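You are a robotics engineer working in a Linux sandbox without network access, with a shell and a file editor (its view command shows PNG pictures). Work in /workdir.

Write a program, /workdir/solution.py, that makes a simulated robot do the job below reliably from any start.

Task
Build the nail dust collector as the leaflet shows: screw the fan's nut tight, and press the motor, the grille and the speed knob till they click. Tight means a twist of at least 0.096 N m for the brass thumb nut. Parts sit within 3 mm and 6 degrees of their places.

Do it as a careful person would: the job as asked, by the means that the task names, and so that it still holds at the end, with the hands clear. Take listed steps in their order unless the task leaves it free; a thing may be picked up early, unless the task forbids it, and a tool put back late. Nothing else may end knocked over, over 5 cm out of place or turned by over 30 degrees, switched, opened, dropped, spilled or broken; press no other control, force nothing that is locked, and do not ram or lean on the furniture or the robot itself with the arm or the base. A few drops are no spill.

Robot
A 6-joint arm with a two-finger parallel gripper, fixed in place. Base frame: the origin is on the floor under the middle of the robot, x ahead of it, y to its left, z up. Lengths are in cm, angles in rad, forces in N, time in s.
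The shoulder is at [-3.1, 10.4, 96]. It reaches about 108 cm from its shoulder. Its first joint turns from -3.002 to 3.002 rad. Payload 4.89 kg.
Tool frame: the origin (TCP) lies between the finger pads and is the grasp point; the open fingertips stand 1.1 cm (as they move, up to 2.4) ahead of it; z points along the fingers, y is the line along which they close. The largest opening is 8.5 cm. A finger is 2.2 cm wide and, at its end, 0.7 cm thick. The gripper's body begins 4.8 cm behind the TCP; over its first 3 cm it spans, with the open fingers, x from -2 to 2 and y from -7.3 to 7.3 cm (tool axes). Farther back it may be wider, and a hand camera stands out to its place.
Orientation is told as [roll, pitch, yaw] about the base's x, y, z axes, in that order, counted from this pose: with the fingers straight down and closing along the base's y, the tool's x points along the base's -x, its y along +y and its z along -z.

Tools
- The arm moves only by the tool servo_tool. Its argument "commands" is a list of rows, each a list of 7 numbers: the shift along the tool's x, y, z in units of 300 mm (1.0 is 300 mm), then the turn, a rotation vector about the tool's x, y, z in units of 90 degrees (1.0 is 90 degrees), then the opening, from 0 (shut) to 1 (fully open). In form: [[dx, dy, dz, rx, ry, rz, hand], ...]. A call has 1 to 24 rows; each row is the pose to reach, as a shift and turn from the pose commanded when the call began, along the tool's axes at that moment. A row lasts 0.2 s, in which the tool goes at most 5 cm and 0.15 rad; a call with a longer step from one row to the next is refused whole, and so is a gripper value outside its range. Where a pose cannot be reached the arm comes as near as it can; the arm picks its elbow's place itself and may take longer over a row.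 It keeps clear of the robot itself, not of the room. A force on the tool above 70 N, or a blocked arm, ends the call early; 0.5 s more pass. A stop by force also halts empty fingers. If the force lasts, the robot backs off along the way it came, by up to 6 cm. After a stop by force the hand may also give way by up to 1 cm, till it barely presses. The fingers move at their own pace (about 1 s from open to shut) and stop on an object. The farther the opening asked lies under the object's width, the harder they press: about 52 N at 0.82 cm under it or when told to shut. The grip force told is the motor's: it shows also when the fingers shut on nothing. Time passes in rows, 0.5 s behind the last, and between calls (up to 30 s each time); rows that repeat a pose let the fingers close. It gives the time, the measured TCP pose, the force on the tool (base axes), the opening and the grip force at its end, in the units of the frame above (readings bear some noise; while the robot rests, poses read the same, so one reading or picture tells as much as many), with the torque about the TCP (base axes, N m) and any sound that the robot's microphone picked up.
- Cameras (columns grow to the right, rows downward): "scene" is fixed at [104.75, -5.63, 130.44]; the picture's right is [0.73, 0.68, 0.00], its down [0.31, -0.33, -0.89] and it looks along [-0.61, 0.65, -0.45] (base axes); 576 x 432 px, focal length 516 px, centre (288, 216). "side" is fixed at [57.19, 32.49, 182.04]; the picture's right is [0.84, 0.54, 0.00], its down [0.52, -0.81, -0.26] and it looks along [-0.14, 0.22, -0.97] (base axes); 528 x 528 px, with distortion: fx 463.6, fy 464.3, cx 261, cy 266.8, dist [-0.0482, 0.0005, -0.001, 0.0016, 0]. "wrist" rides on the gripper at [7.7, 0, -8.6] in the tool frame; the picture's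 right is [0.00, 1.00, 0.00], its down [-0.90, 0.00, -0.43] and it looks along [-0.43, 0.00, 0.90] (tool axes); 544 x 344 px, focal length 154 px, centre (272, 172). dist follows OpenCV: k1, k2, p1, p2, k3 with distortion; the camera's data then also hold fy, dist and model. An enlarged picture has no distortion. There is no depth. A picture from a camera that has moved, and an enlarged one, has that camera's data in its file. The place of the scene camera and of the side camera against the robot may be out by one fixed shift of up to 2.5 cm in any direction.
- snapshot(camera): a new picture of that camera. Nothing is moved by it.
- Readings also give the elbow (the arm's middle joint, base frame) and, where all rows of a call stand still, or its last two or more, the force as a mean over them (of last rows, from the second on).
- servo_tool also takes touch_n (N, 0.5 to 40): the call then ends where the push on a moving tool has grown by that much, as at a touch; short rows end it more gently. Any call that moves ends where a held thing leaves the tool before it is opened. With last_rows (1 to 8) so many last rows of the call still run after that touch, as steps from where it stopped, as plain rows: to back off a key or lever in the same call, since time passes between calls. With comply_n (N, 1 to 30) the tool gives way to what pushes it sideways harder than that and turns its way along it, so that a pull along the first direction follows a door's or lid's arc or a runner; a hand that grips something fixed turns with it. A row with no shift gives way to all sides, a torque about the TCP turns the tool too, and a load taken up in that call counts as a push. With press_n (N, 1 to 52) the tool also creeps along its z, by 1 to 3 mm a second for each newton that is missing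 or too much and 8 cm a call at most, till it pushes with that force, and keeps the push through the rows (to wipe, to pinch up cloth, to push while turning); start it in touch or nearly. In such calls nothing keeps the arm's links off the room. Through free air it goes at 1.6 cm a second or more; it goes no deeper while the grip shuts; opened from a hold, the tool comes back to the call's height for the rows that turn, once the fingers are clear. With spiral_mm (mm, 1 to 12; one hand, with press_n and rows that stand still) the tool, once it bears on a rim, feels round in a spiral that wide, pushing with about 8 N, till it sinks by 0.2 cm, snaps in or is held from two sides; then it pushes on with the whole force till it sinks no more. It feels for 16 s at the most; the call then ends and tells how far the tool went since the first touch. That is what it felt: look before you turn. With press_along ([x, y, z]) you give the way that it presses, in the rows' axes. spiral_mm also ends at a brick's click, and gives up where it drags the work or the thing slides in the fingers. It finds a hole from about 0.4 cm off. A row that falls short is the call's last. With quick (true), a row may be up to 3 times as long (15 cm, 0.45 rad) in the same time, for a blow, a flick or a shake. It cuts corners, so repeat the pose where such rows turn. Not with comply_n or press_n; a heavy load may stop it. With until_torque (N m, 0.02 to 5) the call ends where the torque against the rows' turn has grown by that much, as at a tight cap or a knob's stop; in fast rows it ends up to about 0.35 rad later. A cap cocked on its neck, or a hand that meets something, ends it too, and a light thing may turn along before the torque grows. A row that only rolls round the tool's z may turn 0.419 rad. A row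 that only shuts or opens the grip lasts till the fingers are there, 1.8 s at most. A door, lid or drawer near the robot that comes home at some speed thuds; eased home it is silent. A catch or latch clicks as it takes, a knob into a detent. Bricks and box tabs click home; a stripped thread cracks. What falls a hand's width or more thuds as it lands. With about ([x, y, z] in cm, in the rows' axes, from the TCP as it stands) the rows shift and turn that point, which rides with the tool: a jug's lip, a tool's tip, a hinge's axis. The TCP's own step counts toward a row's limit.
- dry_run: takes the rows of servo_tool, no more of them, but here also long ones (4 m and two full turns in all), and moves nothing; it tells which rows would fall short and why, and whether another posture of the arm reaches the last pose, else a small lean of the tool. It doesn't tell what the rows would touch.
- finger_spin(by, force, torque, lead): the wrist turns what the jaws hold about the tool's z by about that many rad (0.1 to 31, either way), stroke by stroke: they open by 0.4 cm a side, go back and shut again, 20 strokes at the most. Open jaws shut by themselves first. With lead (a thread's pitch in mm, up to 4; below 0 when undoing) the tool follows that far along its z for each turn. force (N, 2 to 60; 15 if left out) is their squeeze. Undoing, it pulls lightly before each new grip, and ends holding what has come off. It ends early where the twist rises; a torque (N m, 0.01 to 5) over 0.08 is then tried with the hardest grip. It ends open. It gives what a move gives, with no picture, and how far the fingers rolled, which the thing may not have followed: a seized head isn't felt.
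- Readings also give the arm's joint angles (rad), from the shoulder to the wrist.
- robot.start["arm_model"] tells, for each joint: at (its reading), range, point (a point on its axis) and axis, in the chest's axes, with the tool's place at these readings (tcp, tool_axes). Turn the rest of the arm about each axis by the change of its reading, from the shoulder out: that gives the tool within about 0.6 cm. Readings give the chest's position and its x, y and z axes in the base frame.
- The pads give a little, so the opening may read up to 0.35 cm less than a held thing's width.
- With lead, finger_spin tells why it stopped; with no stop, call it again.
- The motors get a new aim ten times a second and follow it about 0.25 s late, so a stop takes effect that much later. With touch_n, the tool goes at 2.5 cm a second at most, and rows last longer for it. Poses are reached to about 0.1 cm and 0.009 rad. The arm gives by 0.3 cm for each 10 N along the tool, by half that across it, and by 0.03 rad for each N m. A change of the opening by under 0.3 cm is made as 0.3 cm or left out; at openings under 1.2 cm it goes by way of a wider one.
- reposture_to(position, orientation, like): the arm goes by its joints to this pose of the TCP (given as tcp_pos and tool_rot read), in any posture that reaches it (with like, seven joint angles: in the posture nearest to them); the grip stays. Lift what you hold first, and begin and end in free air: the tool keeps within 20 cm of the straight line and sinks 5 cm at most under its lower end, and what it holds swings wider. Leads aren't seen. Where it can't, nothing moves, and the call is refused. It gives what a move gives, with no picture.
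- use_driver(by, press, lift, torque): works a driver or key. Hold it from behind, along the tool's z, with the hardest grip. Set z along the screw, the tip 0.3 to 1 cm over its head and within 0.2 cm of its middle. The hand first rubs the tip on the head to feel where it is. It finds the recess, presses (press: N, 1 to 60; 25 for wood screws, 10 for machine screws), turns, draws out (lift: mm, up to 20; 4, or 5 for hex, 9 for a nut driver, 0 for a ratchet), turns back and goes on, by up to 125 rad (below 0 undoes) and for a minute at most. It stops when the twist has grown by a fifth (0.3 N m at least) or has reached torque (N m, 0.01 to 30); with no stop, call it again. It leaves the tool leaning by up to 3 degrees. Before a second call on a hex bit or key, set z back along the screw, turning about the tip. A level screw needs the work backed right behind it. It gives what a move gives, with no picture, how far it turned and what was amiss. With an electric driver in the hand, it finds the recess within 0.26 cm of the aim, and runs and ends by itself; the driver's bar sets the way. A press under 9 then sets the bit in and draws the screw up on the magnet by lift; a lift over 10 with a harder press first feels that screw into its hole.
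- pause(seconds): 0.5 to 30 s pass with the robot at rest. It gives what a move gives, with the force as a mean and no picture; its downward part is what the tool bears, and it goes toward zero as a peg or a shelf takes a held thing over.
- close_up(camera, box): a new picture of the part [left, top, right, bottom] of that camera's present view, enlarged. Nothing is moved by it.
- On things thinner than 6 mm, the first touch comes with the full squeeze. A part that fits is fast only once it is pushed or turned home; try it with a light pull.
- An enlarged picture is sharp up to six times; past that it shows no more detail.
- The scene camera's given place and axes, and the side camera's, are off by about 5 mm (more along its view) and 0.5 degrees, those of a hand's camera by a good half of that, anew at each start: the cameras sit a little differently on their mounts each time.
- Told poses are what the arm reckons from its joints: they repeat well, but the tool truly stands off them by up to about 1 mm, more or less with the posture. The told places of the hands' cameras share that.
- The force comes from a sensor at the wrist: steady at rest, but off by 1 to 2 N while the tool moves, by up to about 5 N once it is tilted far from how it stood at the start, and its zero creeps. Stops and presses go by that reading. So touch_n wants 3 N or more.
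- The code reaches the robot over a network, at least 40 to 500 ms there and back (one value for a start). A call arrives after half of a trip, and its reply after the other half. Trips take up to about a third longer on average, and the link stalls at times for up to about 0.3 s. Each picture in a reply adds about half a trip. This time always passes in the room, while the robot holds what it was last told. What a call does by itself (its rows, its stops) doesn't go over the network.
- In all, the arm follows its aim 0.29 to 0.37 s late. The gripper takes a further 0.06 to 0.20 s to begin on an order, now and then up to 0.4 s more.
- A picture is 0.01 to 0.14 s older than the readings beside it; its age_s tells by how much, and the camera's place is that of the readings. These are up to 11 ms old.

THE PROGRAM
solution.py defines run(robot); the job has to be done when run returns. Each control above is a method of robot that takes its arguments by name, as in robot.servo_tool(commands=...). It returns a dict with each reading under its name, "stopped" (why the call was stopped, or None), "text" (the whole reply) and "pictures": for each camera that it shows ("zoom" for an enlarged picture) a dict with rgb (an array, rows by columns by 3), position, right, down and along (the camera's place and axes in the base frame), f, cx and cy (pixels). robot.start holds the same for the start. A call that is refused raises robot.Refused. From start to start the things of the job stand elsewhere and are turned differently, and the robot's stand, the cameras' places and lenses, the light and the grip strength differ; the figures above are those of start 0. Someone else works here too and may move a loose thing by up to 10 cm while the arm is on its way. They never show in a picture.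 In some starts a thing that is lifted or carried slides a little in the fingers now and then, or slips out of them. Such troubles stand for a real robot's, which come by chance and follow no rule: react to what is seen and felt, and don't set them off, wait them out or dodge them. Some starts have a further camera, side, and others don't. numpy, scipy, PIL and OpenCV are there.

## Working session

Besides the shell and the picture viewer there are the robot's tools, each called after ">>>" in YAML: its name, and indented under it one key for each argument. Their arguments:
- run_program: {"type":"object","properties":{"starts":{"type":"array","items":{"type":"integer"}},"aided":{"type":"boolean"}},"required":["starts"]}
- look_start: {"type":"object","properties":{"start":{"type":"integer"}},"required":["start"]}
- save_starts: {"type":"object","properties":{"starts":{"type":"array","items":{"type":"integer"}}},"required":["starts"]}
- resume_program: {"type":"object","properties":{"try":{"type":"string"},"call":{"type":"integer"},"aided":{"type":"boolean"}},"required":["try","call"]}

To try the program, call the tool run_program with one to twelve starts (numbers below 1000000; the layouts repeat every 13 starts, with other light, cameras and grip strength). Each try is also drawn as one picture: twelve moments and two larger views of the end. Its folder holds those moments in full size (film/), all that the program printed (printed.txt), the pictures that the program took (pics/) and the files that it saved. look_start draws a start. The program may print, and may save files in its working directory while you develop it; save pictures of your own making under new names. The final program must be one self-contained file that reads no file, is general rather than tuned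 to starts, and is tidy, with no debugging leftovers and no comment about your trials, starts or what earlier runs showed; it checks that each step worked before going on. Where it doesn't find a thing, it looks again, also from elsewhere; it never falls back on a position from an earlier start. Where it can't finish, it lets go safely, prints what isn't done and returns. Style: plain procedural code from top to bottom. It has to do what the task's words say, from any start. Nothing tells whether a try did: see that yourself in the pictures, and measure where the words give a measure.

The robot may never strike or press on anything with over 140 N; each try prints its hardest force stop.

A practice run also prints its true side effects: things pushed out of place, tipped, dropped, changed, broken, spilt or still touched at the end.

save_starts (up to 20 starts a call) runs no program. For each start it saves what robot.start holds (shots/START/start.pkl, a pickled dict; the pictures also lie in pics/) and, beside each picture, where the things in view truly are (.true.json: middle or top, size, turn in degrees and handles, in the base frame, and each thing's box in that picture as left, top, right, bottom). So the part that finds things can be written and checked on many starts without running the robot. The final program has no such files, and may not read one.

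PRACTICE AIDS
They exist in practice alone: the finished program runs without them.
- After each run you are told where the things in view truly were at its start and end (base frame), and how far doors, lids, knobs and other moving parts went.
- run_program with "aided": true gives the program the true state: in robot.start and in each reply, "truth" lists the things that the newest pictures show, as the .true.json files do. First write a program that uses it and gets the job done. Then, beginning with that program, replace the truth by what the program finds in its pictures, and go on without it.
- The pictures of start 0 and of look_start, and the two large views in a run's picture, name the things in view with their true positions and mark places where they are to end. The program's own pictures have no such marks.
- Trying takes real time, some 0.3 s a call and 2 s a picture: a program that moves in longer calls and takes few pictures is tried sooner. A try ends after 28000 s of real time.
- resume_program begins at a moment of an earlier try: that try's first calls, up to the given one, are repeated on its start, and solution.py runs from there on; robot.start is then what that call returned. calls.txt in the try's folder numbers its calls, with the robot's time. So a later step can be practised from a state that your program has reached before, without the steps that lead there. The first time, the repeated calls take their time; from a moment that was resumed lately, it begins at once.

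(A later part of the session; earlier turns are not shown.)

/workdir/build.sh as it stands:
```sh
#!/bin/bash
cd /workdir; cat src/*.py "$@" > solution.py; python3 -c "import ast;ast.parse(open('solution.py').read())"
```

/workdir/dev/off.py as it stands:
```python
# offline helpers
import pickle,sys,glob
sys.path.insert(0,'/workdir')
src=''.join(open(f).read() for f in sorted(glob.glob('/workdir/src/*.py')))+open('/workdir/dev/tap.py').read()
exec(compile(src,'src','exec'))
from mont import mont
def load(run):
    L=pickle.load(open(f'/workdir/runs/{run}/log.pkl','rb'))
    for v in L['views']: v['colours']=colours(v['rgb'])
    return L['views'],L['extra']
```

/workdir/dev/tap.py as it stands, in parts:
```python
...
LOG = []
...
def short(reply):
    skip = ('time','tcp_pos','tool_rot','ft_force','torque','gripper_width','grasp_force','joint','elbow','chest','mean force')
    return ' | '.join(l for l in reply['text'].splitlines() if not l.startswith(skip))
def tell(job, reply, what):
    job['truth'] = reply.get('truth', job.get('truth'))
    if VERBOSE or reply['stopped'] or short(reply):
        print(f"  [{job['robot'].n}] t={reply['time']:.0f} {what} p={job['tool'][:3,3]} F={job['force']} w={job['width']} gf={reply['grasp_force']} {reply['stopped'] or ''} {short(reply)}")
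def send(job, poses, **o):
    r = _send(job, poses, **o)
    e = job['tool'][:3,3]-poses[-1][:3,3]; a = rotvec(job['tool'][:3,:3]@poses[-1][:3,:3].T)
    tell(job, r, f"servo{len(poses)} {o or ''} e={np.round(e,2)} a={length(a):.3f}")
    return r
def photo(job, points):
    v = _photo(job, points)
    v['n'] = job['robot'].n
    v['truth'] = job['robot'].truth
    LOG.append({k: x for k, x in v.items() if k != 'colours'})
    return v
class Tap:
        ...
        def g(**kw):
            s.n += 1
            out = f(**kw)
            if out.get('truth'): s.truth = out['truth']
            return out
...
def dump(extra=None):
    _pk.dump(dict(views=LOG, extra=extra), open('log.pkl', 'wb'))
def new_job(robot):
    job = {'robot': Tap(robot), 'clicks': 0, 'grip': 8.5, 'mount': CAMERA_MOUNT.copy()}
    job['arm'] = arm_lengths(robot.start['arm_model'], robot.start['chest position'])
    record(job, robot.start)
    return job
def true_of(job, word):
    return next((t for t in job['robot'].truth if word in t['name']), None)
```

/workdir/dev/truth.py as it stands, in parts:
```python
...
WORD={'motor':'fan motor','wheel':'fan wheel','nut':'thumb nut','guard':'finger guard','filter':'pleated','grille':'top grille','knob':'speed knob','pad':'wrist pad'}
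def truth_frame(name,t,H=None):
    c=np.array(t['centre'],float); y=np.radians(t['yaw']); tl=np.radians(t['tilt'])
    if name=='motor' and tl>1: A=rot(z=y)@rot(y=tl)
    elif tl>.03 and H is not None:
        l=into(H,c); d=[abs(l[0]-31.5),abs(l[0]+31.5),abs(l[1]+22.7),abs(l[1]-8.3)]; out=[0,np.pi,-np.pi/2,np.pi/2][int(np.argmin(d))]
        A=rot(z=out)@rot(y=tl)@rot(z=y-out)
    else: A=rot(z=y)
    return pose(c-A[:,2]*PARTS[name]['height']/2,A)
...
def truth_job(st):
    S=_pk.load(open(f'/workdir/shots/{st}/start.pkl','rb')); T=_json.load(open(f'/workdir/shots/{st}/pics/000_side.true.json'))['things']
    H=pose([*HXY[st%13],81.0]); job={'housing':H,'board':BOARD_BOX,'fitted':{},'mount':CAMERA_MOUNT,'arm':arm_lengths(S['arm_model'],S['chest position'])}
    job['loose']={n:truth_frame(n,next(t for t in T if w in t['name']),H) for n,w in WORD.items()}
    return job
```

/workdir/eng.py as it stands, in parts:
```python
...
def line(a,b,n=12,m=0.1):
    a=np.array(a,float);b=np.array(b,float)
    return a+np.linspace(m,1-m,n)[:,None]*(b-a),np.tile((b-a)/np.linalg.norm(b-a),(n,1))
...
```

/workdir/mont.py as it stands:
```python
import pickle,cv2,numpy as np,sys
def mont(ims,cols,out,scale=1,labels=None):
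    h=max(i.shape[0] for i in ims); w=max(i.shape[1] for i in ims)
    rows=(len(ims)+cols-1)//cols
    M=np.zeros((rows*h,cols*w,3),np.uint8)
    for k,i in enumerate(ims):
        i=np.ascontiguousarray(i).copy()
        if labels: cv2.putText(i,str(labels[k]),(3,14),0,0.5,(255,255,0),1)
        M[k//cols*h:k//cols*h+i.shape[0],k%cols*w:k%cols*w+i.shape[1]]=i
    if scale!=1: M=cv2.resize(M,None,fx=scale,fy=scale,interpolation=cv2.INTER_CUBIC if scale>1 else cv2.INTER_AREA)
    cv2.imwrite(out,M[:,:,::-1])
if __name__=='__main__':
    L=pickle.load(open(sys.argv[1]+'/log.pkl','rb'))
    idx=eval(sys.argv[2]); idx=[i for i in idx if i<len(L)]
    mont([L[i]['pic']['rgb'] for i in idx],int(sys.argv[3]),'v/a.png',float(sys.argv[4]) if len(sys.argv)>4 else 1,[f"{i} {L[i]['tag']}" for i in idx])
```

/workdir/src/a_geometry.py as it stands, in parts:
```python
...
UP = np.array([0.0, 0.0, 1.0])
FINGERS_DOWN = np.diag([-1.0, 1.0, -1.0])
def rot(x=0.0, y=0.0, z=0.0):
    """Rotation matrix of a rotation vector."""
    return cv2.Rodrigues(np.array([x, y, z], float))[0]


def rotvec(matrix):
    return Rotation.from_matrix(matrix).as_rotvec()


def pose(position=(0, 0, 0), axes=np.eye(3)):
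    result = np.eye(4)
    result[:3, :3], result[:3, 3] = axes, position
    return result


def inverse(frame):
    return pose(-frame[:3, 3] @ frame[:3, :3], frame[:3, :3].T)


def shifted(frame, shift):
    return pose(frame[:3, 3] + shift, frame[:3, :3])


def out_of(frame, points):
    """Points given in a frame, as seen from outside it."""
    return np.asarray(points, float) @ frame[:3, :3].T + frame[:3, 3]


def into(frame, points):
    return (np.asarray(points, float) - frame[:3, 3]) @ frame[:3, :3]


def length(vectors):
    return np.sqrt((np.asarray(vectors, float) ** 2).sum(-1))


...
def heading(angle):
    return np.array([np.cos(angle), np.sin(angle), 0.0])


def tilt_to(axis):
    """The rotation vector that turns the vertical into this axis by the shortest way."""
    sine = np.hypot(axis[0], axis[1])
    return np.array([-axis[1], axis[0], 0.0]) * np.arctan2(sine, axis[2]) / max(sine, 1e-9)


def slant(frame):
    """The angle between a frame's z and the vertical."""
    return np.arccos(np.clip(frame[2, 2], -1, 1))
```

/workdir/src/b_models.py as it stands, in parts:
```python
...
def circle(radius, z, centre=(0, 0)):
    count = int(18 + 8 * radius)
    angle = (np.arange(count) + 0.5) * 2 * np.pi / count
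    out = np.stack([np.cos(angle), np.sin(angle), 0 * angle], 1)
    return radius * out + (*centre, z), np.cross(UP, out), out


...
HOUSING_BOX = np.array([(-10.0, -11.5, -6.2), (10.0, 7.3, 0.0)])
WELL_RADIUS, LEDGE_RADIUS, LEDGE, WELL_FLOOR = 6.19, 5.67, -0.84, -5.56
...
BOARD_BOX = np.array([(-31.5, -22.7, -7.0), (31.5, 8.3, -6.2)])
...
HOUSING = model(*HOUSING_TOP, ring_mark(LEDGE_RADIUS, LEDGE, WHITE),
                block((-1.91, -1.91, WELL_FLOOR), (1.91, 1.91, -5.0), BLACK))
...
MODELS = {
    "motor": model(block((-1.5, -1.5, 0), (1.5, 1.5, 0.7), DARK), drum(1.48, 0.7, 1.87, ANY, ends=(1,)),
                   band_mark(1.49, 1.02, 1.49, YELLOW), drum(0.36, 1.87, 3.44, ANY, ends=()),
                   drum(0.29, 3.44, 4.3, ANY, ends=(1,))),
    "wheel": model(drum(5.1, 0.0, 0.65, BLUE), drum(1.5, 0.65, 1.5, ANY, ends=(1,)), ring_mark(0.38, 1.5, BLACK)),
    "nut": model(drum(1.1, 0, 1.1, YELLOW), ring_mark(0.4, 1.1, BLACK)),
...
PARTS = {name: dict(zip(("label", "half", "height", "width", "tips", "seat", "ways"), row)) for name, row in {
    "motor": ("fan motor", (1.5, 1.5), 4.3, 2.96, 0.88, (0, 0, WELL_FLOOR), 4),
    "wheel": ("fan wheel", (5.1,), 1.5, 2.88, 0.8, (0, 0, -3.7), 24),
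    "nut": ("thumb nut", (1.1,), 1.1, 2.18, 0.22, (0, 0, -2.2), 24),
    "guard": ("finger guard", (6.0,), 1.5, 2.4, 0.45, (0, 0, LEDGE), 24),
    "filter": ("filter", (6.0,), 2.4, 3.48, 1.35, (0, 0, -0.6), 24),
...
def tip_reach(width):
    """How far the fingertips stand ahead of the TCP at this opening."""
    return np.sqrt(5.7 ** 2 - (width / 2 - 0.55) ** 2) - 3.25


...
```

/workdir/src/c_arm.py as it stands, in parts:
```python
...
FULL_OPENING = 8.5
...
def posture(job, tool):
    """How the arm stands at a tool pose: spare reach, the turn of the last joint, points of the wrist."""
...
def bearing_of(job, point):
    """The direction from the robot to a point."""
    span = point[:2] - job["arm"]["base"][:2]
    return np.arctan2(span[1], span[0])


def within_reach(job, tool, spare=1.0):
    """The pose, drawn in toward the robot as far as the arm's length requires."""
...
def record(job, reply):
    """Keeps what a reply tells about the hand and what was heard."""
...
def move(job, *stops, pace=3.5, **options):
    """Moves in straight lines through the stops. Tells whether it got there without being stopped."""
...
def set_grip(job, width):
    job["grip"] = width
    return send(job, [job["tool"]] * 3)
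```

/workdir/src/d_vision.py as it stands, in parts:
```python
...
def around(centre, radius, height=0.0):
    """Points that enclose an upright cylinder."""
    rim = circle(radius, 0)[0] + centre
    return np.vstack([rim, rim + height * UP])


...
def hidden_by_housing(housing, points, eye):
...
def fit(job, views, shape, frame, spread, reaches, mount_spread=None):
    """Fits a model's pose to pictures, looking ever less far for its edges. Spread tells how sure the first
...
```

```bash
cd /workdir && cat > src/f_planning.py <<'EOF'
# ---------------------------------------------------------------- choosing grips

SPARE_OPENING = 1.2


def hand_points(width):
    """Points on the outside of the hand, in tool axes. The first eighteen are the fingers' ends."""
    half, tip = width / 2, tip_reach(width)
    back = np.r_[0, 0.65, np.arange(1.5, 12, 0.7)]
    levels = (0, 0.65, 3.5, 4.3, 8.6 + 0.2 * width)
    breadth = np.interp(back, levels, (half + 0.75, half + 1.45, half + 1.45, half + 3.2, 6.3 + width / 10))
    depth = np.interp(back, (3.5, 4.3, 6), (1.1, 1.4, 2))
    tips = [(x, y, tip) for x in (-1.1, 0, 1.1) for y in (-half, half)]
    sides = [(x * d, y * b, tip - h) for h, d, b in zip(back, depth, breadth) for x in (-1, 0, 1) for y in (-1, 1)]
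    boxes = [(x, y, z) for x in (-5.5, 7.0, 8.8, 10.5) for y in (-2, 0, 2) for z in (-8.0, -12.4)]
    return np.vstack([tips, sides, boxes, circle(3.9, -9.9)[0][::3], circle(4.2, -16)[0][::3]])


def part_points(name, margin=0.0):
    """Points that enclose a part, in its own frame."""
    half, height = np.add(PARTS[name]["half"], margin), PARTS[name]["height"]
    if len(half) == 1:
        return around(np.zeros(3), half[0], height)
    return np.array([(x * half[0], y * half[1], z) for x in (-1, 1) for y in (-1, 1) for z in (0, height)])


def box_gap(points, low, high):
    beyond = np.maximum(low - points, points - high)
    return length(np.maximum(beyond, 0)) + np.minimum(beyond.max(1), 0)


def part_gap(name, frame, points):
    """How far points are from the outline of a part."""
    half, points = PARTS[name]["half"], into(frame, points)
    if len(half) == 1:
        points = np.stack([length(points[:, :2]), 0 * points[:, 0], points[:, 2]], 1)
    corner = np.array([half[0], half[-1], 0])
    return box_gap(points, -corner, corner + PARTS[name]["height"] * UP)


def room_gap(job, points, skip):
    """How far points are from the housing, the other parts and the space behind them, where the leaflet stands."""
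    local = into(job["housing"], points)
    well = np.where(local[:, 2] > LEDGE, WELL_RADIUS, LEDGE_RADIUS) - length(local[:, :2])
    gaps = [np.maximum(box_gap(local, *HOUSING_BOX), well),
            np.maximum(16.5 + 0.25 * local[:, 2] - local[:, 1], local[:, 2] - 21)]
    for name, frame in job["places"].items():
        if name != skip and length(into(job["housing"], frame[:3, 3])[:2]) > 1:
            gaps.append(part_gap(name, frame, points))
    return np.min(gaps, 0)


def floor_gap(job, points):
    """How far points are from the board and the table."""
    local = into(job["housing"], points)
    return np.minimum(box_gap(local, *job["board"]), local[:, 2] - job["board"][0, 2])


def effort(job, tool, outline, skip):
    """How awkward a tool pose is: infinite where the arm cannot get there or the hand has no room."""
    stance = posture(job, tool)
    if stance["spare"] < 1.5 or abs(stance["roll"]) > 2.7 or stance["bend"] < 0.55:
        return np.inf
    points = np.vstack([out_of(tool, outline), stance["links"]])
    room, floor = room_gap(job, points, skip), floor_gap(job, points)
    gap = min(room[:-3].min(), floor[18:-3].min(), room[-3:].min() - 7.5, floor[-3:].min() - 7.5)
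    if gap < 0.25 or floor[:18].min() < 0.12:
        return np.inf
    return 0.1 * stance["roll"] ** 2 + 1 / gap + 1 / stance["spare"] + (1 - stance["bend"])


def grip_pose(point, width, beyond, yaw, lean, roll=0.0):
    """A hand whose fingertips reach a little beyond a point. A positive lean lowers the camera."""
    axes = rot(z=yaw) @ rot(x=roll) @ rot(y=-lean) @ FINGERS_DOWN
    return pose(point + (beyond - tip_reach(width)) * axes[:, 2], axes)


def fitting_grips(name, frame):
    """Grips over a part's top with which it can be fitted, as (awkwardness, tool pose, width)."""
    part, grips = PARTS[name], []
    yaws = (0, np.pi) if name == "pad" else np.arange(24) * np.pi / 12
    most = {"motor": 0, "nut": 0, "wheel": 1}.get(name, 6)
    for lean in 0.12 * np.arange(-most, most + 1):
        sine = abs(np.sin(lean))
        point = (part["tips"] + 1.1 * sine + 0.8 * sine * np.cos(lean)) * UP
        grips += [(5 * sine, frame @ grip_pose(point, part["width"], 0.8 * sine, yaw, lean), part["width"])
                  for yaw in yaws]
    return grips


def upending_grips(name, frame):
    """Grips of a part that lies on its side, leaning toward its top so that it can be stood up."""
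    width, axis = PARTS[name]["width"], frame[:3, 2]
    along, rise = np.arctan2(axis[1], axis[0]), np.arcsin(axis[2])
    point = out_of(frame, (0, 0, 1.55))
    return [(0, grip_pose(point, width, 0.55, along + turn, way * (lean - rise)), width)
            for turn, way in ((np.pi, 1), (0, -1)) for lean in (0.5, 0.58, 0.66, 0.9, 1.0)]


def shifting_grips(name, frame):
    """Any grips that are good enough to take a part out of a tight spot."""
    part, axis, holds = PARTS[name], frame[:3, 2], []
    if slant(frame) > 0.9:
        along = np.arctan2(axis[1], axis[0])
        holds += [(0.44 * part["height"], part["width"], along + turn) for turn in (0, np.pi)]
        holds += [(0.5 * part["height"], part["height"], along + turn) for turn in (np.pi / 2, -np.pi / 2)]
    else:
        turns = (0, np.pi) if name == "pad" else np.arange(12) * np.pi / 6
        holds += [(part["tips"] + 0.6, part["width"], np.arctan2(frame[1, 0], frame[0, 0]) + turn) for turn in turns]
    leans, rolls = ((0,), (0,)) if part["half"][-1] > 4 else ((-0.6, -0.3, 0, 0.3, 0.6), (-0.32, -0.16, 0, 0.16, 0.32))
    return [(1.5 * abs(lean) + 5 * abs(roll) + 3 * (0.6 - beyond) + abs(aside) + (width > part["width"]),
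             grip_pose(out_of(frame, height * UP) + aside * heading(yaw), width, beyond, yaw, lean, roll), width)
            for height, width, yaw in holds for lean in leans for roll in rolls
            for beyond, aside in ((0.6, 0), (0.25, 0), (0.6, 0.4), (0.6, -0.4))]


def seats(job, name):
    """The poses that a part may have when it is fitted."""
    part = PARTS[name]
    return [job["housing"] @ pose(part["seat"], rot(z=2 * np.pi * way / part["ways"])) for way in range(part["ways"])]


def rests(job, name, axes):
    """Poses on free spots of the board, with these axes turned about the vertical in all ways."""
    (left, front, _), (right, back, top) = job["board"]
    outline = part_points(name) @ axes.T
    reach = min(length(outline[:, :2]).max(), 6.5)
    spots = out_of(job["housing"], [(x, y, top - outline[:, 2].min())
                                    for x in np.arange(left + reach + 1, right - reach - 1, 2)
                                    for y in np.arange(front + reach + 1, back - reach - 1, 2)])
    room = room_gap(job, spots, name) - reach
    merit = np.minimum(room, 7) - 0.5 * np.maximum(length(spots[:, :2]) - 80, 0)
    chosen = []
    for index in np.argsort(-merit):
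        if room[index] > 1.5 and len(chosen) < 10 and all(length(spots[index] - spot) > 3.5 for spot in chosen):
            chosen.append(spots[index])
    return [pose(spot, rot(z=yaw) @ axes) for spot in chosen for yaw in np.arange(12) * np.pi / 6]


def best_goal(job, name, held, width, goals):
    """Among the poses that a held part may be put in, the one that suits the arm best, and its awkwardness."""
    outline, back = hand_points(width + 0.9), inverse(held)
    costs = [effort(job, goal @ back, outline, name) for goal in goals]
    return (goals[np.argmin(costs)], min(costs)) if goals else (None, np.inf)


def best_grip(job, name, frame, grips, goals):
    """The grip with which a part is best taken to one of the goals, as (tool pose, width), or None."""
    outlines = {width: hand_points(width + SPARE_OPENING) for width in {grip[2] for grip in grips}}
    costs = [cost + effort(job, tool, outlines[width], name) for cost, tool, width in grips]
    best, least = None, np.inf
    for index in np.argsort(costs)[:120]:
        if costs[index] + 1.0 >= least:
            break
        _, tool, width = grips[index]
        total = costs[index] + best_goal(job, name, inverse(tool) @ frame, width, goals)[1]
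        if total < least:
            best, least = (tool, width), total
    return best


def plan(job, name):
    """What to do next with a loose part: fit it, stand it up or take it to a free spot.
    Gives the grip (None if there is none), the poses it may go to, and whether those are its seat."""
    frame = job["places"][name]
    lying = slant(frame) > 0.9
    next_grips = upending_grips if lying else fitting_grips
    goals = rests(job, name, np.eye(3)) if lying else seats(job, name)
    grip = best_grip(job, name, frame, next_grips(name, frame), goals)
    if grip is not None:
        return grip, goals, not lying
    outline = hand_points(PARTS[name]["width"] + SPARE_OPENING)
    goals = [rest for rest in rests(job, name, rot(y=np.pi / 2) if lying else np.eye(3))
             if name != "pad" and not lying
             or effort(job, next_grips(name, rest)[1 if lying else 12][1], outline, name) < 1.6]
    return best_grip(job, name, frame, shifting_grips(name, frame), goals), goals, False
EOF
sed -i "s/job\['loose'\]/job['places']/; s/'fitted':{},//" dev/truth.py
cat > /tmp/t4.py <<'EOF'
exec(open('/workdir/dev/off.py').read()); exec(open('/workdir/dev/truth.py').read())
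import time
for st in range(13):
    job=truth_job(st); line=[]; t=time.time()
    for name in PARTS:
        for k in range(4):
            F=job['places'][name]; g,goals,final=plan(job,name)
            if g is None: line.append(name+' NONE'); break
            held=inverse(g[0])@F; G,c=best_goal(job,name,held,g[1],goals); T=G@inverse(held)
            line.append(f"{name if k==0 else ''}{'' if final else '*'}:{np.degrees(np.arccos(-g[0][2,2])):.0f}/{posture(job,g[0])['roll']:.1f}"+('' if final else f">{np.round(into(job['housing'],G[:3,3])[:2])}{np.degrees(np.arccos(-T[2,2])):.0f}/{posture(job,T)['roll']:.1f}"))
            job['places'][name]=G
            if final: break
    print(st,' '.join(line),round(time.time()-t,1))
EOF
python3 /tmp/t4.py
```

```text
0 motor:0/-0.9 wheel:0/0.1 nut:0/-0.6 guard:28/-0.2 filter:0/0.0 grille:0/-0.1 knob:7/0.7 pad:0/0.2 0.3
1 motor*:34/0.5>[  8. -20.]57/0.7 :0/-0.0 wheel:0/-0.1 nut:0/-0.8 guard:34/-0.3 filter:0/-0.1 grille:7/-0.0 knob:14/1.2 pad:0/0.9 0.4
2 motor*:0/0.1>[-22.  -7.]1/-1.1 *:29/2.3>[  2. -20.]61/0.2 :0/-0.2 wheel:9/0.0 nut:0/-1.2 guard:0/-0.0 filter:0/0.0 grille:7/0.2 knob:0/0.0 pad:0/1.3 0.7
3 motor*:34/1.7>[-18.  -7.]34/0.0 *:29/1.8>[  6. -18.]61/0.5 :0/-0.4 wheel:0/-0.0 nut:0/-1.0 guard:0/-0.1 filter:0/-0.1 grille:0/0.0 knob:0/0.7 pad:0/0.7 0.7
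4 motor*:34/0.1>[-26.  -9.]35/0.7 *:33/-2.7>[-28. -12.]57/0.3 :0/-0.1 wheel:0/-0.0 nut:0/-0.1 guard:28/0.0 filter:0/-0.0 grille:6/0.0 knob:7/-1.1 pad:0/0.8 0.7
5 motor*:34/0.2>[-20. -17.]35/-0.8 *:52/-0.3>[-18. -10.]38/-0.1 :0/0.4 wheel:9/-0.0 nut:0/0.1 guard:7/-0.1 filter:7/-0.2 grille:6/0.0 knob:0/0.3 pad:0/1.1 0.7
6 motor*:34/-1.4>[-18. -14.]57/-0.3 :0/0.1 wheel:0/-0.1 nut*:17/-1.2>[-29. -21.]22/-0.1 :0/-0.0 guard:7/-0.1 filter:0/0.0 grille:0/0.1 knob:0/-0.1 pad:0/0.3 1.1
7 motor*:0/0.0>[-26.  -9.]13/0.1 *:38/0.1>[-28. -14.]52/-0.5 :0/-0.7 wheel:0/0.1 nut:0/0.5 guard:28/-0.1 filter:0/-0.1 grille:3/0.0 knob:14/0.8 pad:34/0.7 0.6
8 motor*:0/-0.4>[-20. -15.]1/1.0 *:33/-2.4>[-20. -20.]57/-0.2 :0/-0.1 wheel:0/0.1 nut:28/-0.8 guard:28/-0.1 filter:0/-0.1 grille:7/0.1 knob:14/-0.3 pad:0/0.8 0.7
9 motor*:17/1.0>[ 16. -13.]16/0.9 *:33/-2.3>[-28. -10.]57/-0.5 :0/-0.8 wheel:0/0.0 nut:0/0.1 guard:41/-0.3 filter:0/0.1 grille:0/-0.0 knob:0/-0.6 pad:0/1.5 0.7
10 motor:0/-0.4 wheel:0/0.0 nut:0/0.2 guard:28/-0.2 filter:0/-0.1 grille:7/-0.1 knob:7/0.5 pad*:18/0.5>[-20. -15.]18/0.7 :0/0.8 0.6
11 motor*:17/0.1>[-16. -13.]18/-0.1 *:38/-0.2>[  4. -20.]52/0.7 :0/-0.2 wheel:0/-0.1 nut*:34/-0.9>[-29. -17.]8/-0.4 :0/-0.0 guard:28/-0.1 filter:0/-0.0 grille:0/-0.0 knob:7/0.7 pad:0/0.0 1.9
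12 motor*:0/-0.0>[-18.  -9.]1/-0.6 *:33/2.7>[ 16. -20.]57/0.9 :0/0.4 wheel:0/0.1 nut:0/0.3 guard:14/-0.0 filter:0/-0.1 grille:6/0.1 knob:0/-0.8 pad:0/0.6 0.7
```

```bash
cd /workdir && python3 - <<'EOF'
s=open('src/f_planning.py').read()
s=s.replace('''    for lean in 0.12 * np.arange(-most, most + 1):
        sine = abs(np.sin(lean))
        point = (part["tips"] + 1.1 * sine + 0.8 * sine * np.cos(lean)) * UP
        grips += [(5 * sine, frame @ grip_pose(point, part["width"], 0.8 * sine, yaw, lean), part["width"])
                  for yaw in yaws]
''','''    for lean in 0.12 * np.arange(-most, most + 1):
        sine = abs(np.sin(lean))
        for higher in (0, 0.15, 0.3) if name == "nut" else (0,):
            point = (part["tips"] + higher + 1.1 * sine + 0.8 * sine * np.cos(lean)) * UP
            grips += [(5 * (sine + higher), frame @ grip_pose(point, part["width"], 0.8 * sine, yaw, lean),
                       part["width"]) for yaw in yaws]
''')
old=s[s.index('def shifting_grips'):s.index('def seats')]
new='''def shifting_grips(name, frame):
    """Any grips that are good enough to take a part out of a tight spot."""
    part = PARTS[name]
    if slant(frame) > 0.9:
        frame = pose(frame[:3, 3], rot(z=np.arctan2(frame[1, 2], frame[0, 2])) @ rot(y=slant(frame) - np.pi / 2))
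        holds = [((0.44 * part["height"], 0, 0), part["width"], yaw) for yaw in (0, np.pi)]
        holds += [((0.5 * part["height"], 0, 0), part["height"], yaw) for yaw in (np.pi / 2, -np.pi / 2)]
    else:
        yaws = (0, np.pi) if name == "pad" else np.arange(12) * np.pi / 6
        holds = [((0, 0, part["tips"] + 0.6), part["width"], yaw) for yaw in yaws]
    leans, rolls = ((0,), (0,)) if part["half"][-1] > 4 else ((-0.6, -0.3, 0, 0.3, 0.6), (-0.32, -0.16, 0, 0.16, 0.32))
    return [(1.5 * abs(lean) + 5 * abs(roll) + 3 * (0.6 - beyond) + abs(aside) + (width != part["width"]),
             frame @ grip_pose(point + aside * heading(yaw), width, beyond, yaw, lean, roll), width)
            for point, width, yaw in holds for lean in leans for roll in rolls
            for beyond, aside in ((0.6, 0), (0.25, 0), (0.6, 0.4), (0.6, -0.4))]


'''
s=s.replace(old,new)
s=s.replace('''    merit = np.minimum(room, 7) - 0.5 * np.maximum(length(spots[:, :2]) - 80, 0)
''','''    inland = -box_gap(into(job["housing"], spots)[:, :2], *job["board"][:, :2])
    merit = np.minimum(room, 7) + 0.7 * np.minimum(inland, 7) - 0.5 * np.maximum(length(spots[:, :2]) - 80, 0)
''')
s=s.replace("outline, name) < 1.6]","outline, name) < 1.0]")
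open('src/f_planning.py','w').write(s)
EOF
python3 /tmp/t4.py
cat > src/g_handling.py <<'EOF'
# ---------------------------------------------------------------- looking closely, picking and placing

CARRY_HEIGHT = 3.3


def travel(job, goal, load=np.zeros((0, 3))):
    """Goes to a tool pose, over everything on the board. Load: points of a held part, in tool axes."""
    outline, stops = np.vstack([hand_points(job["width"]), load]), []
    for tool in (job["tool"], goal):
        lack = job["housing"][2, 3] + CARRY_HEIGHT - out_of(tool, outline)[:, 2].min()
        if lack > 0.3:
            stops.append(within_reach(job, shifted(tool, lack * UP), 0.5))
    return move(job, *stops, goal)


def look_from_two_sides(job, centre, radius, height):
    """Two pictures of a place, from sides where the housing hides it least."""
    top = max(centre[2] + 10.5, job["housing"][2, 3] + CARRY_HEIGHT + 1.5)
    options = []
    for turn in np.arange(-8, 9) * 0.3:
        tool = within_reach(job, pose((*centre[:2], top), rot(z=bearing_of(job, centre) + turn) @ FINGERS_DOWN), 2)
        eye = (tool @ job["mount"])[:3, 3]
        hidden_share = hidden_by_housing(job["housing"], around(centre, min(radius, 2), 1), eye).mean()
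        if effort(job, tool, hand_points(FULL_OPENING), None) < np.inf:
            options.append((4 * hidden_share + 0.05 * abs(turn), eye, tool))
    pairs = [(first[0] + second[0] - min(length(first[1] - second[1]), 10) / 10, first[2], second[2])
             for index, first in enumerate(options) for second in options[:index]]
    tools = min(pairs, key=lambda pair: pair[0])[1:]
    job["grip"], views = FULL_OPENING, []
    for tool in sorted(tools, key=lambda tool: length(rotvec(tool[:3, :3] @ job["tool"][:3, :3].T))):
        travel(job, tool)
        views.append(photo(job, around(centre, radius, height)))
    return views


def refit(job, name, views, frame, shift, turn, reaches=FINE):
    """Fits a part that lies within about this shift and turn of a pose."""
    return fit(job, views, MODELS[name], frame, [shift] * 3 + [turn] * 3, reaches)


def pick(job, name, tool, width):
    """Takes a part with this grip and lifts it a little. Gives its pose in the hand, or None."""
    frame, points = job["places"][name], part_points(name, 0.8)
    job["grip"] = width + SPARE_OPENING
    above = out_of(frame, part_points(name))[:, 2].max() + 1.5 - out_of(tool, hand_points(job["grip"]))[:, 2].min()
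    travel(job, shifted(tool, above * UP))
    view = photo(job, out_of(frame, points))
    seen, _ = refit(job, name, job["views"] + [view], frame, 0.1, 0.02)
    if refit(job, name, [view], seen, 0.05, 0.01, FINE[-3:])[1] < 0.3:
        return None
    tool = shifted(tool, seen[:3, 3] - frame[:3, 3])
    frame = shifted(frame, seen[:3, 3] - frame[:3, 3])
    if move(job, tool, pace=0.45, touch_n=6):
        before = job["tool"]
        set_grip(job, max(0, width - 0.6) if name == "pad" else 0)
        if abs(job["width"] - width) < 0.7:
            held = inverse(before) @ frame
            held[1, 3] -= (held[:3, 3] + held[:3, 2] * PARTS[name]["height"] / 2)[1]
            move(job, shifted(job["tool"], 2 * UP), pace=0.7)
            return held if holding(job, width) else None
        set_grip(job, width + SPARE_OPENING)
    move(job, shifted(job["tool"], above * UP), pace=1)
    return None


def holding(job, width):
    return abs(job["width"] - width) < 0.7


def pose_in_hand(job, name, held):
    """Measures how a part sits in the fingers, in case it has shifted. None if it is not there."""
    view = photo(job, out_of(job["tool"] @ held, part_points(name, 1.0)))
    frame, quality = refit(job, name, [view], view["tool"] @ held, 0.25, 0.05, [0.5, 0.4] + FINE)
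    return inverse(view["tool"]) @ frame if quality > 0.3 else None


def let_go(job, width):
    """Opens the fingers a little and draws them off upward."""
    set_grip(job, width + 0.9)
    move(job, shifted(job["tool"], 3 * UP), pace=1)


def press(job, force, **options):
    """Pushes straight down with this force."""
    down = [float(value) for value in -UP @ job["tool"][:3, :3]]
    return send(job, [job["tool"]] * 5, press_n=force, press_along=down, **options)


def press_till_click(job):
    clicks = job["clicks"]
    for force in (20, 36, 52):
        press(job, force)
        if job["clicks"] > clicks:
            break
    press(job, 1)
    return job["clicks"] > clicks


def put(job, name, held, width, goals, entry):
    """Takes a held part to the best of the goals and lowers it there from this height until it touches.
    Gives its pose then, or None if it got lost on the way."""
    goal = best_goal(job, name, held, width, goals)[0]
    if not travel(job, shifted(goal @ inverse(held), (entry + 0.8) * UP), out_of(held, part_points(name))):
        return None
    seen = pose_in_hand(job, name, held)
    if seen is None or not holding(job, width):
        return None
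    print('   in hand', seen[:3,3]-held[:3,3], rotvec(seen[:3,:3]@held[:3,:3].T))
    held = seen
    turn = rotvec(goal[:3, :3] @ (job["tool"] @ held)[:3, :3].T)
    if PARTS[name]["ways"] > 4:
        goal = pose(goal[:3, 3], rot(z=-turn[2]) @ goal[:3, :3])
    tool = goal @ inverse(held)
    move(job, shifted(tool, (entry + 0.35) * UP), pace=0.5)
    move(job, shifted(tool, -0.5 * UP), pace=0.25, touch_n=4)
    return job["tool"] @ held
EOF
cat > dev/x_a.py <<'EOF'

VERBOSE=False
ENTRY={'motor':.6,'wheel':2.45,'nut':.95,'guard':.85,'filter':1.5,'grille':1.2,'knob':1.0,'pad':1.0}
_refit=refit
def refit(job,name,views,frame,*a):
    F,q=_refit(job,name,views,frame,*a)
    for v in views:
        for l in LOG:
            if l['n']==v['n']: l.update(name=name,F=F,tag=f"{name} {job.get('phase')} q{q:.2f}",phase=job.get('phase'))
    return F,q
def calibrate(job, H):
    c = H[:3,3]; b = bearing_of(job,c); views=[]
    job['housing']=H
    for h, y in ((11,0),(4.5,-1.5),(4.5,0),(4.5,1.5)):
        move(job, within_reach(job,pose(c+h*UP, rot(z=b+y)@FINGERS_DOWN)))
        views.append(photo(job, np.vstack([around(c,7), out_of(job['tool'],[(0,5.5,-1),(0,-5.5,-1)])])))
    job['housing'],q=fit(job,views,HOUSING,H,[.5,.5,.5,1e-3,1e-3,.05],[.6,.5,.4,.3,.2,.15,.1,.07,.05,.05],[.3,.3,.3,.01,.01,.01])
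    print('housing',job['housing'][:3,3],q)
def locate(job,name,phase):
    job['phase']=phase; F=job['places'][name]; P=PARTS[name]; mid=out_of(F,P['height']/2*UP); low=out_of(F,part_points(name))[:,2].min()
    job['views']=look_from_two_sides(job,np.array([*mid[:2],low]),max(P['half'][0],P['height']/2)+1.5,P['height'])
    F2,q=refit(job,name,job['views'],F,.5,.15,COARSE[1:]+FINE)
    t=true_of(job,WORD[name])
    print(name,phase,'q%.2f'%q,'at',into(job['housing'],F2[:3,3]),'slant %.3f'%slant(F2),'truth',t and (into(job['housing'],t['centre']),t['tilt'],np.array(t['foot_top_z'])-81))
    if slant(F2)<.04: F2=pose(F2[:3,3],rot(*-tilt_to(F2[:3,2]))@F2[:3,:3])
    job['places'][name]=F2
def run(robot):
    job=new_job(robot); job['board']=BOARD_BOX
    T={n:true_of(job,w) for n,w in WORD.items()}
    move(job, within_reach(job, pose([47,55,104], rot(z=1.57)@FINGERS_DOWN))); photo(job, around([47,60,75],40))
    T={n:true_of(job,w) or T[n] for n,w in WORD.items()}
    calibrate(job,pose(np.array(true_of(job,'housing')['centre'])+[0,2.27,2.6]))
    job['places']={n:truth_frame(n,T[n],job['housing']) for n in PARTS}
    try:
        for name in PARTS:
            for k in range(5):
                locate(job,name,'loose')
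                grip,goals,final=plan(job,name)
                job['phase']='pre'; held=pick(job,name,*grip)
                print('  picked',held is not None,'w',job['width'],'call',job['robot'].n)
                if held is None: continue
                w=job['width']; job['phase']='hand'
                F=put(job,name,held,w,goals,ENTRY[name] if final else 1)
                if F is None: print('LOST'); return
                held=inverse(job['tool'])@F
                print('  touch at',into(job['housing'],F[:3,3]))
                if final and name in('motor','grille','knob'):
                    print('  click',press_till_click(job),into(job['housing'],(job['tool']@held)[:3,3]))
                elif final and name!='nut':
                    press(job,6); print('  pressed',into(job['housing'],(job['tool']@held)[:3,3]))
                job['places'][name]=job['tool']@held
                let_go(job,w)
                if final: break
            locate(job,name,'seated')
            if name=='nut':
                G=pose(out_of(job['housing'],[0,0,-1.35+.25+tip_reach(2.2)]),rot(z=bearing_of(job,job['housing'][:3,3]))@FINGERS_DOWN)
                job['grip']=3.2; travel(job,shifted(G,2*UP)); move(job,G,pace=.4,touch_n=5)
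                for k in range(3):
                    r=record(job,job['robot'].finger_spin(by=25,lead=1.25,torque=.22)); print('  spin',job['tool'][:3,3]-G[:3,3],short(r))
                    if 'twist' in r['text']: break
                job['grip']=3.2; move(job,shifted(job['tool'],3*UP)); job['places']['nut']=seats(job,'nut')[0]; locate(job,name,'tight')
    finally:
        dump(dict(H=job['housing'],mount=job['mount']))
EOF
./build.sh dev/tap.py dev/truth.py dev/x_a.py
```

```text
0 motor:0/-0.9 wheel:0/0.1 nut:0/-0.6 guard:28/-0.2 filter:0/0.0 grille:0/-0.1 knob:7/0.7 pad:0/0.2 0.3
1 motor*:34/0.5>[  8. -20.]57/0.7 :0/-0.0 wheel:0/-0.1 nut:0/-0.8 guard:34/-0.3 filter:0/-0.1 grille:7/-0.0 knob:14/1.2 pad:0/0.9 0.4
2 motor*:1/0.1>[-22.  -7.]0/-2.1 *:29/1.2>[  2. -20.]61/0.2 :0/-0.2 wheel:9/0.0 nut:0/-1.2 guard:0/-0.0 filter:0/0.0 grille:7/0.2 knob:0/0.0 pad:0/1.3 0.7
3 motor*:34/1.7>[-18.  -7.]34/-0.6 *:29/1.2>[-18. -16.]61/-0.2 :0/0.7 wheel:0/-0.0 nut:0/-1.0 guard:0/-0.1 filter:0/-0.1 grille:0/0.0 knob:0/0.7 pad:0/0.7 0.6
4 motor*:33/0.1>[-26.  -9.]34/2.5 *:33/-1.0>[-26. -12.]57/0.3 :0/-0.1 wheel:0/-0.0 nut:0/-0.1 guard:28/0.0 filter:0/-0.0 grille:6/0.0 knob:7/-1.1 pad:0/0.8 0.6
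5 motor*:33/0.2>[-20. -13.]34/2.3 *:29/-1.4>[-20. -16.]61/-0.2 :0/0.1 wheel:9/-0.0 nut:0/0.1 guard:7/-0.1 filter:7/-0.2 grille:6/0.0 knob:0/0.3 pad:0/1.1 0.6
6 motor*:34/-1.4>[-18. -14.]57/-0.3 :0/0.1 wheel:0/-0.1 nut:39/-1.2 guard:7/-0.1 filter:0/0.0 grille:0/0.1 knob:0/-0.1 pad:0/0.3 0.6
7 motor*:13/0.0>[-18.  -9.]0/-0.0 *:33/-0.0>[-28. -10.]57/0.6 :0/0.1 wheel:0/0.1 nut:0/0.5 guard:28/-0.1 filter:0/-0.1 grille:3/0.0 knob:14/0.8 pad:34/0.7 0.6
8 motor*:1/-0.4>[-26.  -9.]0/-2.0 *:33/1.3>[-24. -16.]57/0.0 :0/0.3 wheel:0/0.1 nut:28/-0.8 guard:28/-0.1 filter:0/-0.1 grille:7/0.1 knob:14/-0.3 pad:0/0.8 0.6
9 motor*:18/1.0>[ 16. -13.]17/2.0 *:33/-1.2>[ 10. -16.]57/0.6 :0/-1.0 wheel:0/0.0 nut:0/0.1 guard:41/-0.3 filter:0/0.1 grille:0/-0.0 knob:0/-0.6 pad:0/1.5 0.7
10 motor:0/-0.4 wheel:0/0.0 nut:0/0.2 guard:28/-0.2 filter:0/-0.1 grille:7/-0.1 knob:7/0.5 pad*:18/0.5>[-20. -15.]18/0.7 :0/0.8 0.6
11 motor*:16/0.1>[-16. -13.]17/-0.1 *:38/-0.2>[-16. -14.]52/-0.7 :0/-0.2 wheel:0/-0.1 nut:37/-1.0 guard:28/-0.1 filter:0/-0.0 grille:0/-0.0 knob:7/0.7 pad:0/0.0 0.6
12 motor*:1/-0.0>[-24.  -5.]0/2.1 *:33/-1.3>[-16. -10.]57/-0.6 :0/0.6 wheel:0/0.1 nut:0/0.3 guard:14/-0.0 filter:0/-0.1 grille:6/0.1 knob:0/-0.8 pad:0/0.6 0.7
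```

>>> run_program:
  starts: [0]
  aided: true

```text
start 0: the program ran to its end; ended at 398 s after 200 calls; force stops 0; side effects: none; picture: runs/011_start0/film.png
truly, at the start (base frame, cm): fan wheel middle [17.2, 53.7, 75.5], turned 59.0 degrees; finger guard middle [73.8, 74.2, 75.5], turned -142.0 degrees; pleated filter middle [26.1, 73.0, 76.0], turned -57.0 degrees; wrist pad middle [36.9, 51.1, 76.0], turned -148.0 degrees; fan motor middle [51.3, 45.2, 76.1], turned -123.0 degrees; brass thumb nut middle [57.7, 53.0, 75.3], turned 67.0 degrees; top grille middle [71.6, 51.8, 75.9], turned 50.0 degrees; speed knob middle [60.3, 66.6, 75.7], turned 88.0 degrees
truly, at the end (base frame, cm): fan wheel middle [47.0, 70.8, 78.1], turned 44.0 degrees; finger guard middle [47.1, 70.7, 80.8], turned -150.0 degrees; pleated filter middle [47.1, 70.7, 81.6], turned -75.0 degrees; wrist pad middle [47.1, 61.4, 81.5], turned 180.0 degrees; fan motor middle [47.1, 70.7, 77.6], turned 180.0 degrees; brass thumb nut middle [59.5, 60.5, 75.3], turned 90.0 degrees; top grille middle [47.1, 70.7, 82.1], turned 60.0 degrees; speed knob middle [55.3, 75.7, 82.0], turned 30.0 degrees; dust collector housing middle [47.1, 68.4, 78.4], turned 0.0 degrees; brown parts board middle [47.0, 63.5, 74.4], turned 0.0 degrees; dust collector leaflet middle [36.0, 94.4, 87.3], turned -6.0 degrees
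s much as was asked; the commanded pose now lies on the row's line, as far along as the tool got stopped in row 9: the force on the tool changed by as much as was asked; the commanded pose now lies on the row's line, as far along as the tool got
  touch at [ 0.029 -0.001  0.136]
  [152] t=306 servo5 {'press_n': 36, 'press_along': [0.013999542671148514, -0.004999489176737621, 0.9998895028516755]} e=[-0.05  0.   -0.23] a=0.003 p=[46.98 70.76 84.16] F=[-4.77 -3.53 31.27] w=4.22 gf=49.8  heard: snap
  click True [ 0.014  0.074 -0.125]
grille seated q0.88 at [ 0.052  0.025 -0.131] slant 0.003 truth (array([ 0.176, -0.007,  1.291]), 0, array([0. , 2.2]))
knob loose q0.83 at [13.353 -4.043 -6.236] slant 0.023 truth (array([13.383, -4.085, -5.109]), 0, array([-6.2, -4.3]))
  picked True w 2.05 call 168
   in hand [-0.017  0.023  0.007] [ 0.014 -0.002  0.002]
  [172] t=344 servo8 {'touch_n': 4} e=[ 0.01 -0.02  0.61] a=0.003 p=[55.29 75.45 84.06] F=[-0.7 -0.3  0.9] w=2.05 gf=51.7 stopped in row 8: the force on the tool changed by as much as was asked; the commanded pose now lies on the row's line, as far along as the tool got stopped in row 8: the force on the tool changed by as much as was asked; the commanded pose now lies on the row's line, as far along as the tool got
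  touch at [8.299 5.028 0.115]
  [173] t=346 servo5 {'press_n': 20, 'press_along': [-0.12467473338522768, -0.020834619588484815, 0.9919788956837365]} e=[-0.02  0.03 -0.13] a=0.005 p=[55.27 75.48 83.93] F=[-2.6  -2.68 14.62] w=2.05 gf=51.2  heard: snap
  click True [ 8.275  5.06  -0.016]
knob seated q0.89 at [ 8.289  5.063 -0.092] slant 0.012 truth (array([8.368, 5.006, 1.192]), 0, array([0. , 1.9]))
pad loose q0.67 at [ -9.988 -19.702  -6.402] slant 0.043 truth (array([ -9.993, -19.622,  -4.811]), 0, array([-6.2, -3.7]))
  picked True w 3.46 call 189
   in hand [ 0.036  0.019 -0.053] [ 0.002 -0.01   0.001]
  [193] t=385 servo8 {'touch_n': 4} e=[0.02 0.04 0.73] a=0.004 p=[46.99 61.39 83.5 ] F=[-0.3 -1.3 -0.1] w=3.46 gf=30.2 stopped in row 7: the force on the tool changed by as much as was asked; the commanded pose now lies on the row's line, as far along as the tool got stopped in row 7: the force on the tool changed by as much as was asked; the commanded pose now lies on the row's line, as far along as the tool got
  touch at [ 0.021 -9.294 -0.568]
  pressed [ 0.054 -9.274 -0.698]
pad seated q0.76 at [ 0.018 -9.198 -0.993] slant 0.071 truth (array([ 0.191, -9.307,  0.69 ]), 0, array([-0.7,  1.8]))
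```

```bash
cd /workdir
python3 - <<'EOF'
s=open('/workdir/dev/tap.py').read()
s=s.replace("""    return ' | '.join(l for l in reply['text'].splitlines() if not l.startswith(skip))""","""    return ' | '.join(l.replace("the force on the tool changed by as much as was asked; the commanded pose now lies on the row's line, as far along as the tool got",'touch') for l in reply['text'].splitlines() if not l.startswith(skip))""")
s=s.replace("{reply['stopped'] or ''} {short(reply)}","{short(reply)}").replace("servo{len(poses)} {o or ''}","servo{len(poses)} { {k:v for k,v in o.items() if k!='press_along'} or ''}")
open('/workdir/dev/tap.py','w').write(s)
EOF
sed 's/stopped in row \([0-9]*\): the force on the tool changed.*/touch/' runs/011_start0/printed.txt | cut -c1-260 | head -60
```

```text
housing [46.924 70.707 80.809] 0.9390879362617823
motor loose q0.75 at [  4.352 -25.474  -7.044] slant 0.005 truth (array([  4.417, -25.5  ,  -4.712]), 0, array([-7. , -2.7]))
  picked True w 3.0 call 19
   in hand [ 0.089  0.031 -0.158] [ 0.003 -0.    -0.008]
  [23] t=50 servo6 {'touch_n': 4} e=[-0.05 -0.01  0.77] a=0.004 p=[46.99 70.72 78.61] F=[-0.3 -0.2 -0.4] w=3.0 gf=51.8 touch
  touch at [-0.038  0.004 -5.293]
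  [26] t=56 servo5 {'press_n': 52, 'press_along': [0.008999878500492074, -0.0049997766689033225, 0.9999470008056615]} e=[-0.01  0.   -0.14] a=0.005 p=[46.98 70.73 78.42] F=[ -9.46 -12.46  47.29] w=3.0 gf=51.8  heard: snap
  click True [-0.029  0.016 -5.484]
motor seated q0.62 at [-0.017  0.021 -5.597] slant 0.011 truth (array([ 0.076, -0.007, -3.209]), 0, array([-5.6, -1.3]))
wheel loose q0.55 at [-29.689 -17.203  -6.021] slant 0.011 truth (array([-29.697, -17.053,  -5.312]), 0, array([-6.2, -4.7]))
  picked True w 2.77 call 42
   in hand [ 0.139  0.025 -0.208] [-0.004 -0.003 -0.   ]
  [46] t=94 servo14 {'touch_n': 4} e=[-0.06 -0.08  3.09] a=0.003 p=[47.   70.74 82.69] F=[-0.4 -1.  -0.2] w=2.77 gf=52.0 touch
  touch at [-0.062 -0.071 -1.115]
  pressed [-0.078 -0.076 -1.914]
wheel seated q0.57 at [-0.053  0.019 -3.419] slant 0.016 truth (array([ 0.076,  0.093, -2.709]), 0, array([-3.7, -2.2]))
nut loose q0.78 at [ 10.764 -17.677  -6.194] slant 0.010 truth (array([ 10.804, -17.689,  -5.511]), 0, array([-6.2, -5.1]))
  picked False w 3.46 call 59
nut loose q0.00 at [ 10.82  -17.485  -6.214] slant 0.021 truth (array([ 12.593, -10.286,  -5.51 ]), 0, array([-6.2, -5.1]))
  picked False w 3.38 call 65
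nut loose q0.00 at [ 10.839 -17.529  -6.221] slant 0.006 truth (array([ 12.593, -10.286,  -5.51 ]), 0, array([-6.2, -5.1]))
  picked False w 3.46 call 71
nut loose q0.00 at [ 10.866 -17.493  -6.209] slant 0.005 truth (array([ 12.593, -10.286,  -5.51 ]), 0, array([-6.2, -5.1]))
  picked False w 3.34 call 77
nut loose q0.00 at [ 10.937 -17.421  -6.212] slant 0.005 truth (array([ 12.593, -10.286,  -5.51 ]), 0, array([-6.2, -5.1]))
  picked False w 3.38 call 83
nut seated q0.01 at [ 10.867 -17.39   -6.236] slant 0.010 truth (array([ 12.593, -10.286,  -5.51 ]), 0, array([-6.2, -5.1]))
  spin [ 0.006 -0.067 -0.012] fingers rolled: 0.0 | strokes: 0 | stopped: the jaws are shut, and hold nothing
  spin [ 0.006 -0.067 -0.012] fingers rolled: 0.0 | strokes: 0 | stopped: the jaws are shut, and hold nothing
  spin [ 0.006 -0.067 -0.012] fingers rolled: 0.0 | strokes: 0 | stopped: the jaws are shut, and hold nothing
nut tight q0.17 at [-0.544 -0.055 -2.107] slant 0.343 truth (array([ 12.593, -10.286,  -5.51 ]), 0, array([-6.2, -5.1]))
guard loose q0.75 at [26.891  3.651 -6.347] slant 0.011 truth (array([26.871,  3.536, -5.307]), 0, array([-6.2, -4.7]))
  picked True w 2.39 call 106
   in hand [ 0.045  0.033 -0.161] [ 0.006 -0.011 -0.003]
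  [110] t=224 servo7 {'touch_n': 4} e=[ 0.04 -0.    0.53] a=0.003 p=[46.47 70.12 83.01] F=[ 0.2 -0.8 -0.6] w=2.39 gf=51.9 touch
  touch at [ 0.043  0.004 -0.808]
  pressed [ 0.054  0.01  -0.855]
guard seated q0.54 at [-0.12  -0.074 -0.013] slant 0.044 truth (array([ 0.176, -0.007, -0.009]), 0, array([-0.9,  0.6]))
filter loose q0.75 at [-20.906   2.25   -6.111] slant 0.006 truth (array([-20.827,   2.261,  -4.809]), 0, array([-6.2, -3.8]))
  picked True w 3.34 call 126
   in hand [0.014 0.02  0.008] [ 0.007  0.007 -0.   ]
  [130] t=263 servo10 {'touch_n': 4} e=[-0.05 -0.02  0.6 ] a=0.002 p=[46.86 70.61 84.01] F=[-0.1  0.   1.2] w=3.34 gf=52.1 touch
  touch at [-0.048 -0.026 -0.504]
  pressed [-0.04  -0.024 -0.524]
filter seated q0.78 at [ 0.009 -0.033 -0.585] slant 0.003 truth (array([ 0.076, -0.007,  0.791]), 0, array([-0.6,  1.8]))
grille loose q0.92 at [ 24.661 -18.837  -6.334] slant 0.006 truth (array([ 24.706, -18.867,  -4.91 ]), 0, array([-6.2, -4. ]))
  picked True w 4.22 call 146
   in hand [ 0.026  0.034 -0.073] [0.009 0.008 0.   ]
  [150] t=302 servo9 {'touch_n': 4} e=[ 0.03 -0.    0.64] a=0.001 p=[47.02 70.68 84.43] F=[-0.7  0.5  0.5] w=4.22 gf=50.2 touch
  touch at [ 0.029 -0.001  0.136]
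  [152] t=306 servo5 {'press_n': 36, 'press_along': [0.013999542671148514, -0.004999489176737621, 0.9998895028516755]} e=[-0.05  0.   -0.23] a=0.003 p=[46.98 70.76 84.16] F=[-4.77 -3.53 31.27] w=4.22 gf=49.8  heard: snap
  click True [ 0.014  0.074 -0.125]
grille seated q0.88 at [ 0.052  0.025 -0.131] slant 0.003 truth (array([ 0.176, -0.007,  1.291]), 0, array([0. , 2.2]))
knob loose q0.83 at [13.353 -4.043 -6.236] slant 0.023 truth (array([13.383, -4.085, -5.109]), 0, array([-6.2, -4.3]))
  picked True w 2.05 call 168
   in hand [-0.017  0.023  0.007] [ 0.014 -0.002  0.002]
  [172] t=344 servo8 {'touch_n': 4} e=[ 0.01 -0.02  0.61] a=0.003 p=[55.29 75.45 84.06] F=[-0.7 -0.3  0.9] w=2.05 gf=51.7 touch
  touch at [8.299 5.028 0.115]
  [173] t=346 servo5 {'press_n': 20, 'press_along': [-0.12467473338522768, -0.020834619588484815, 0.9919788956837365]} e=[-0.02  0.03 -0.13] a=0.005 p=[55.27 75.48 83.93] F=[-2.6  -2.68 14.62] w=2.05 gf=51.2  heard: snap
  click True [ 8.275  5.06  -0.016]
```

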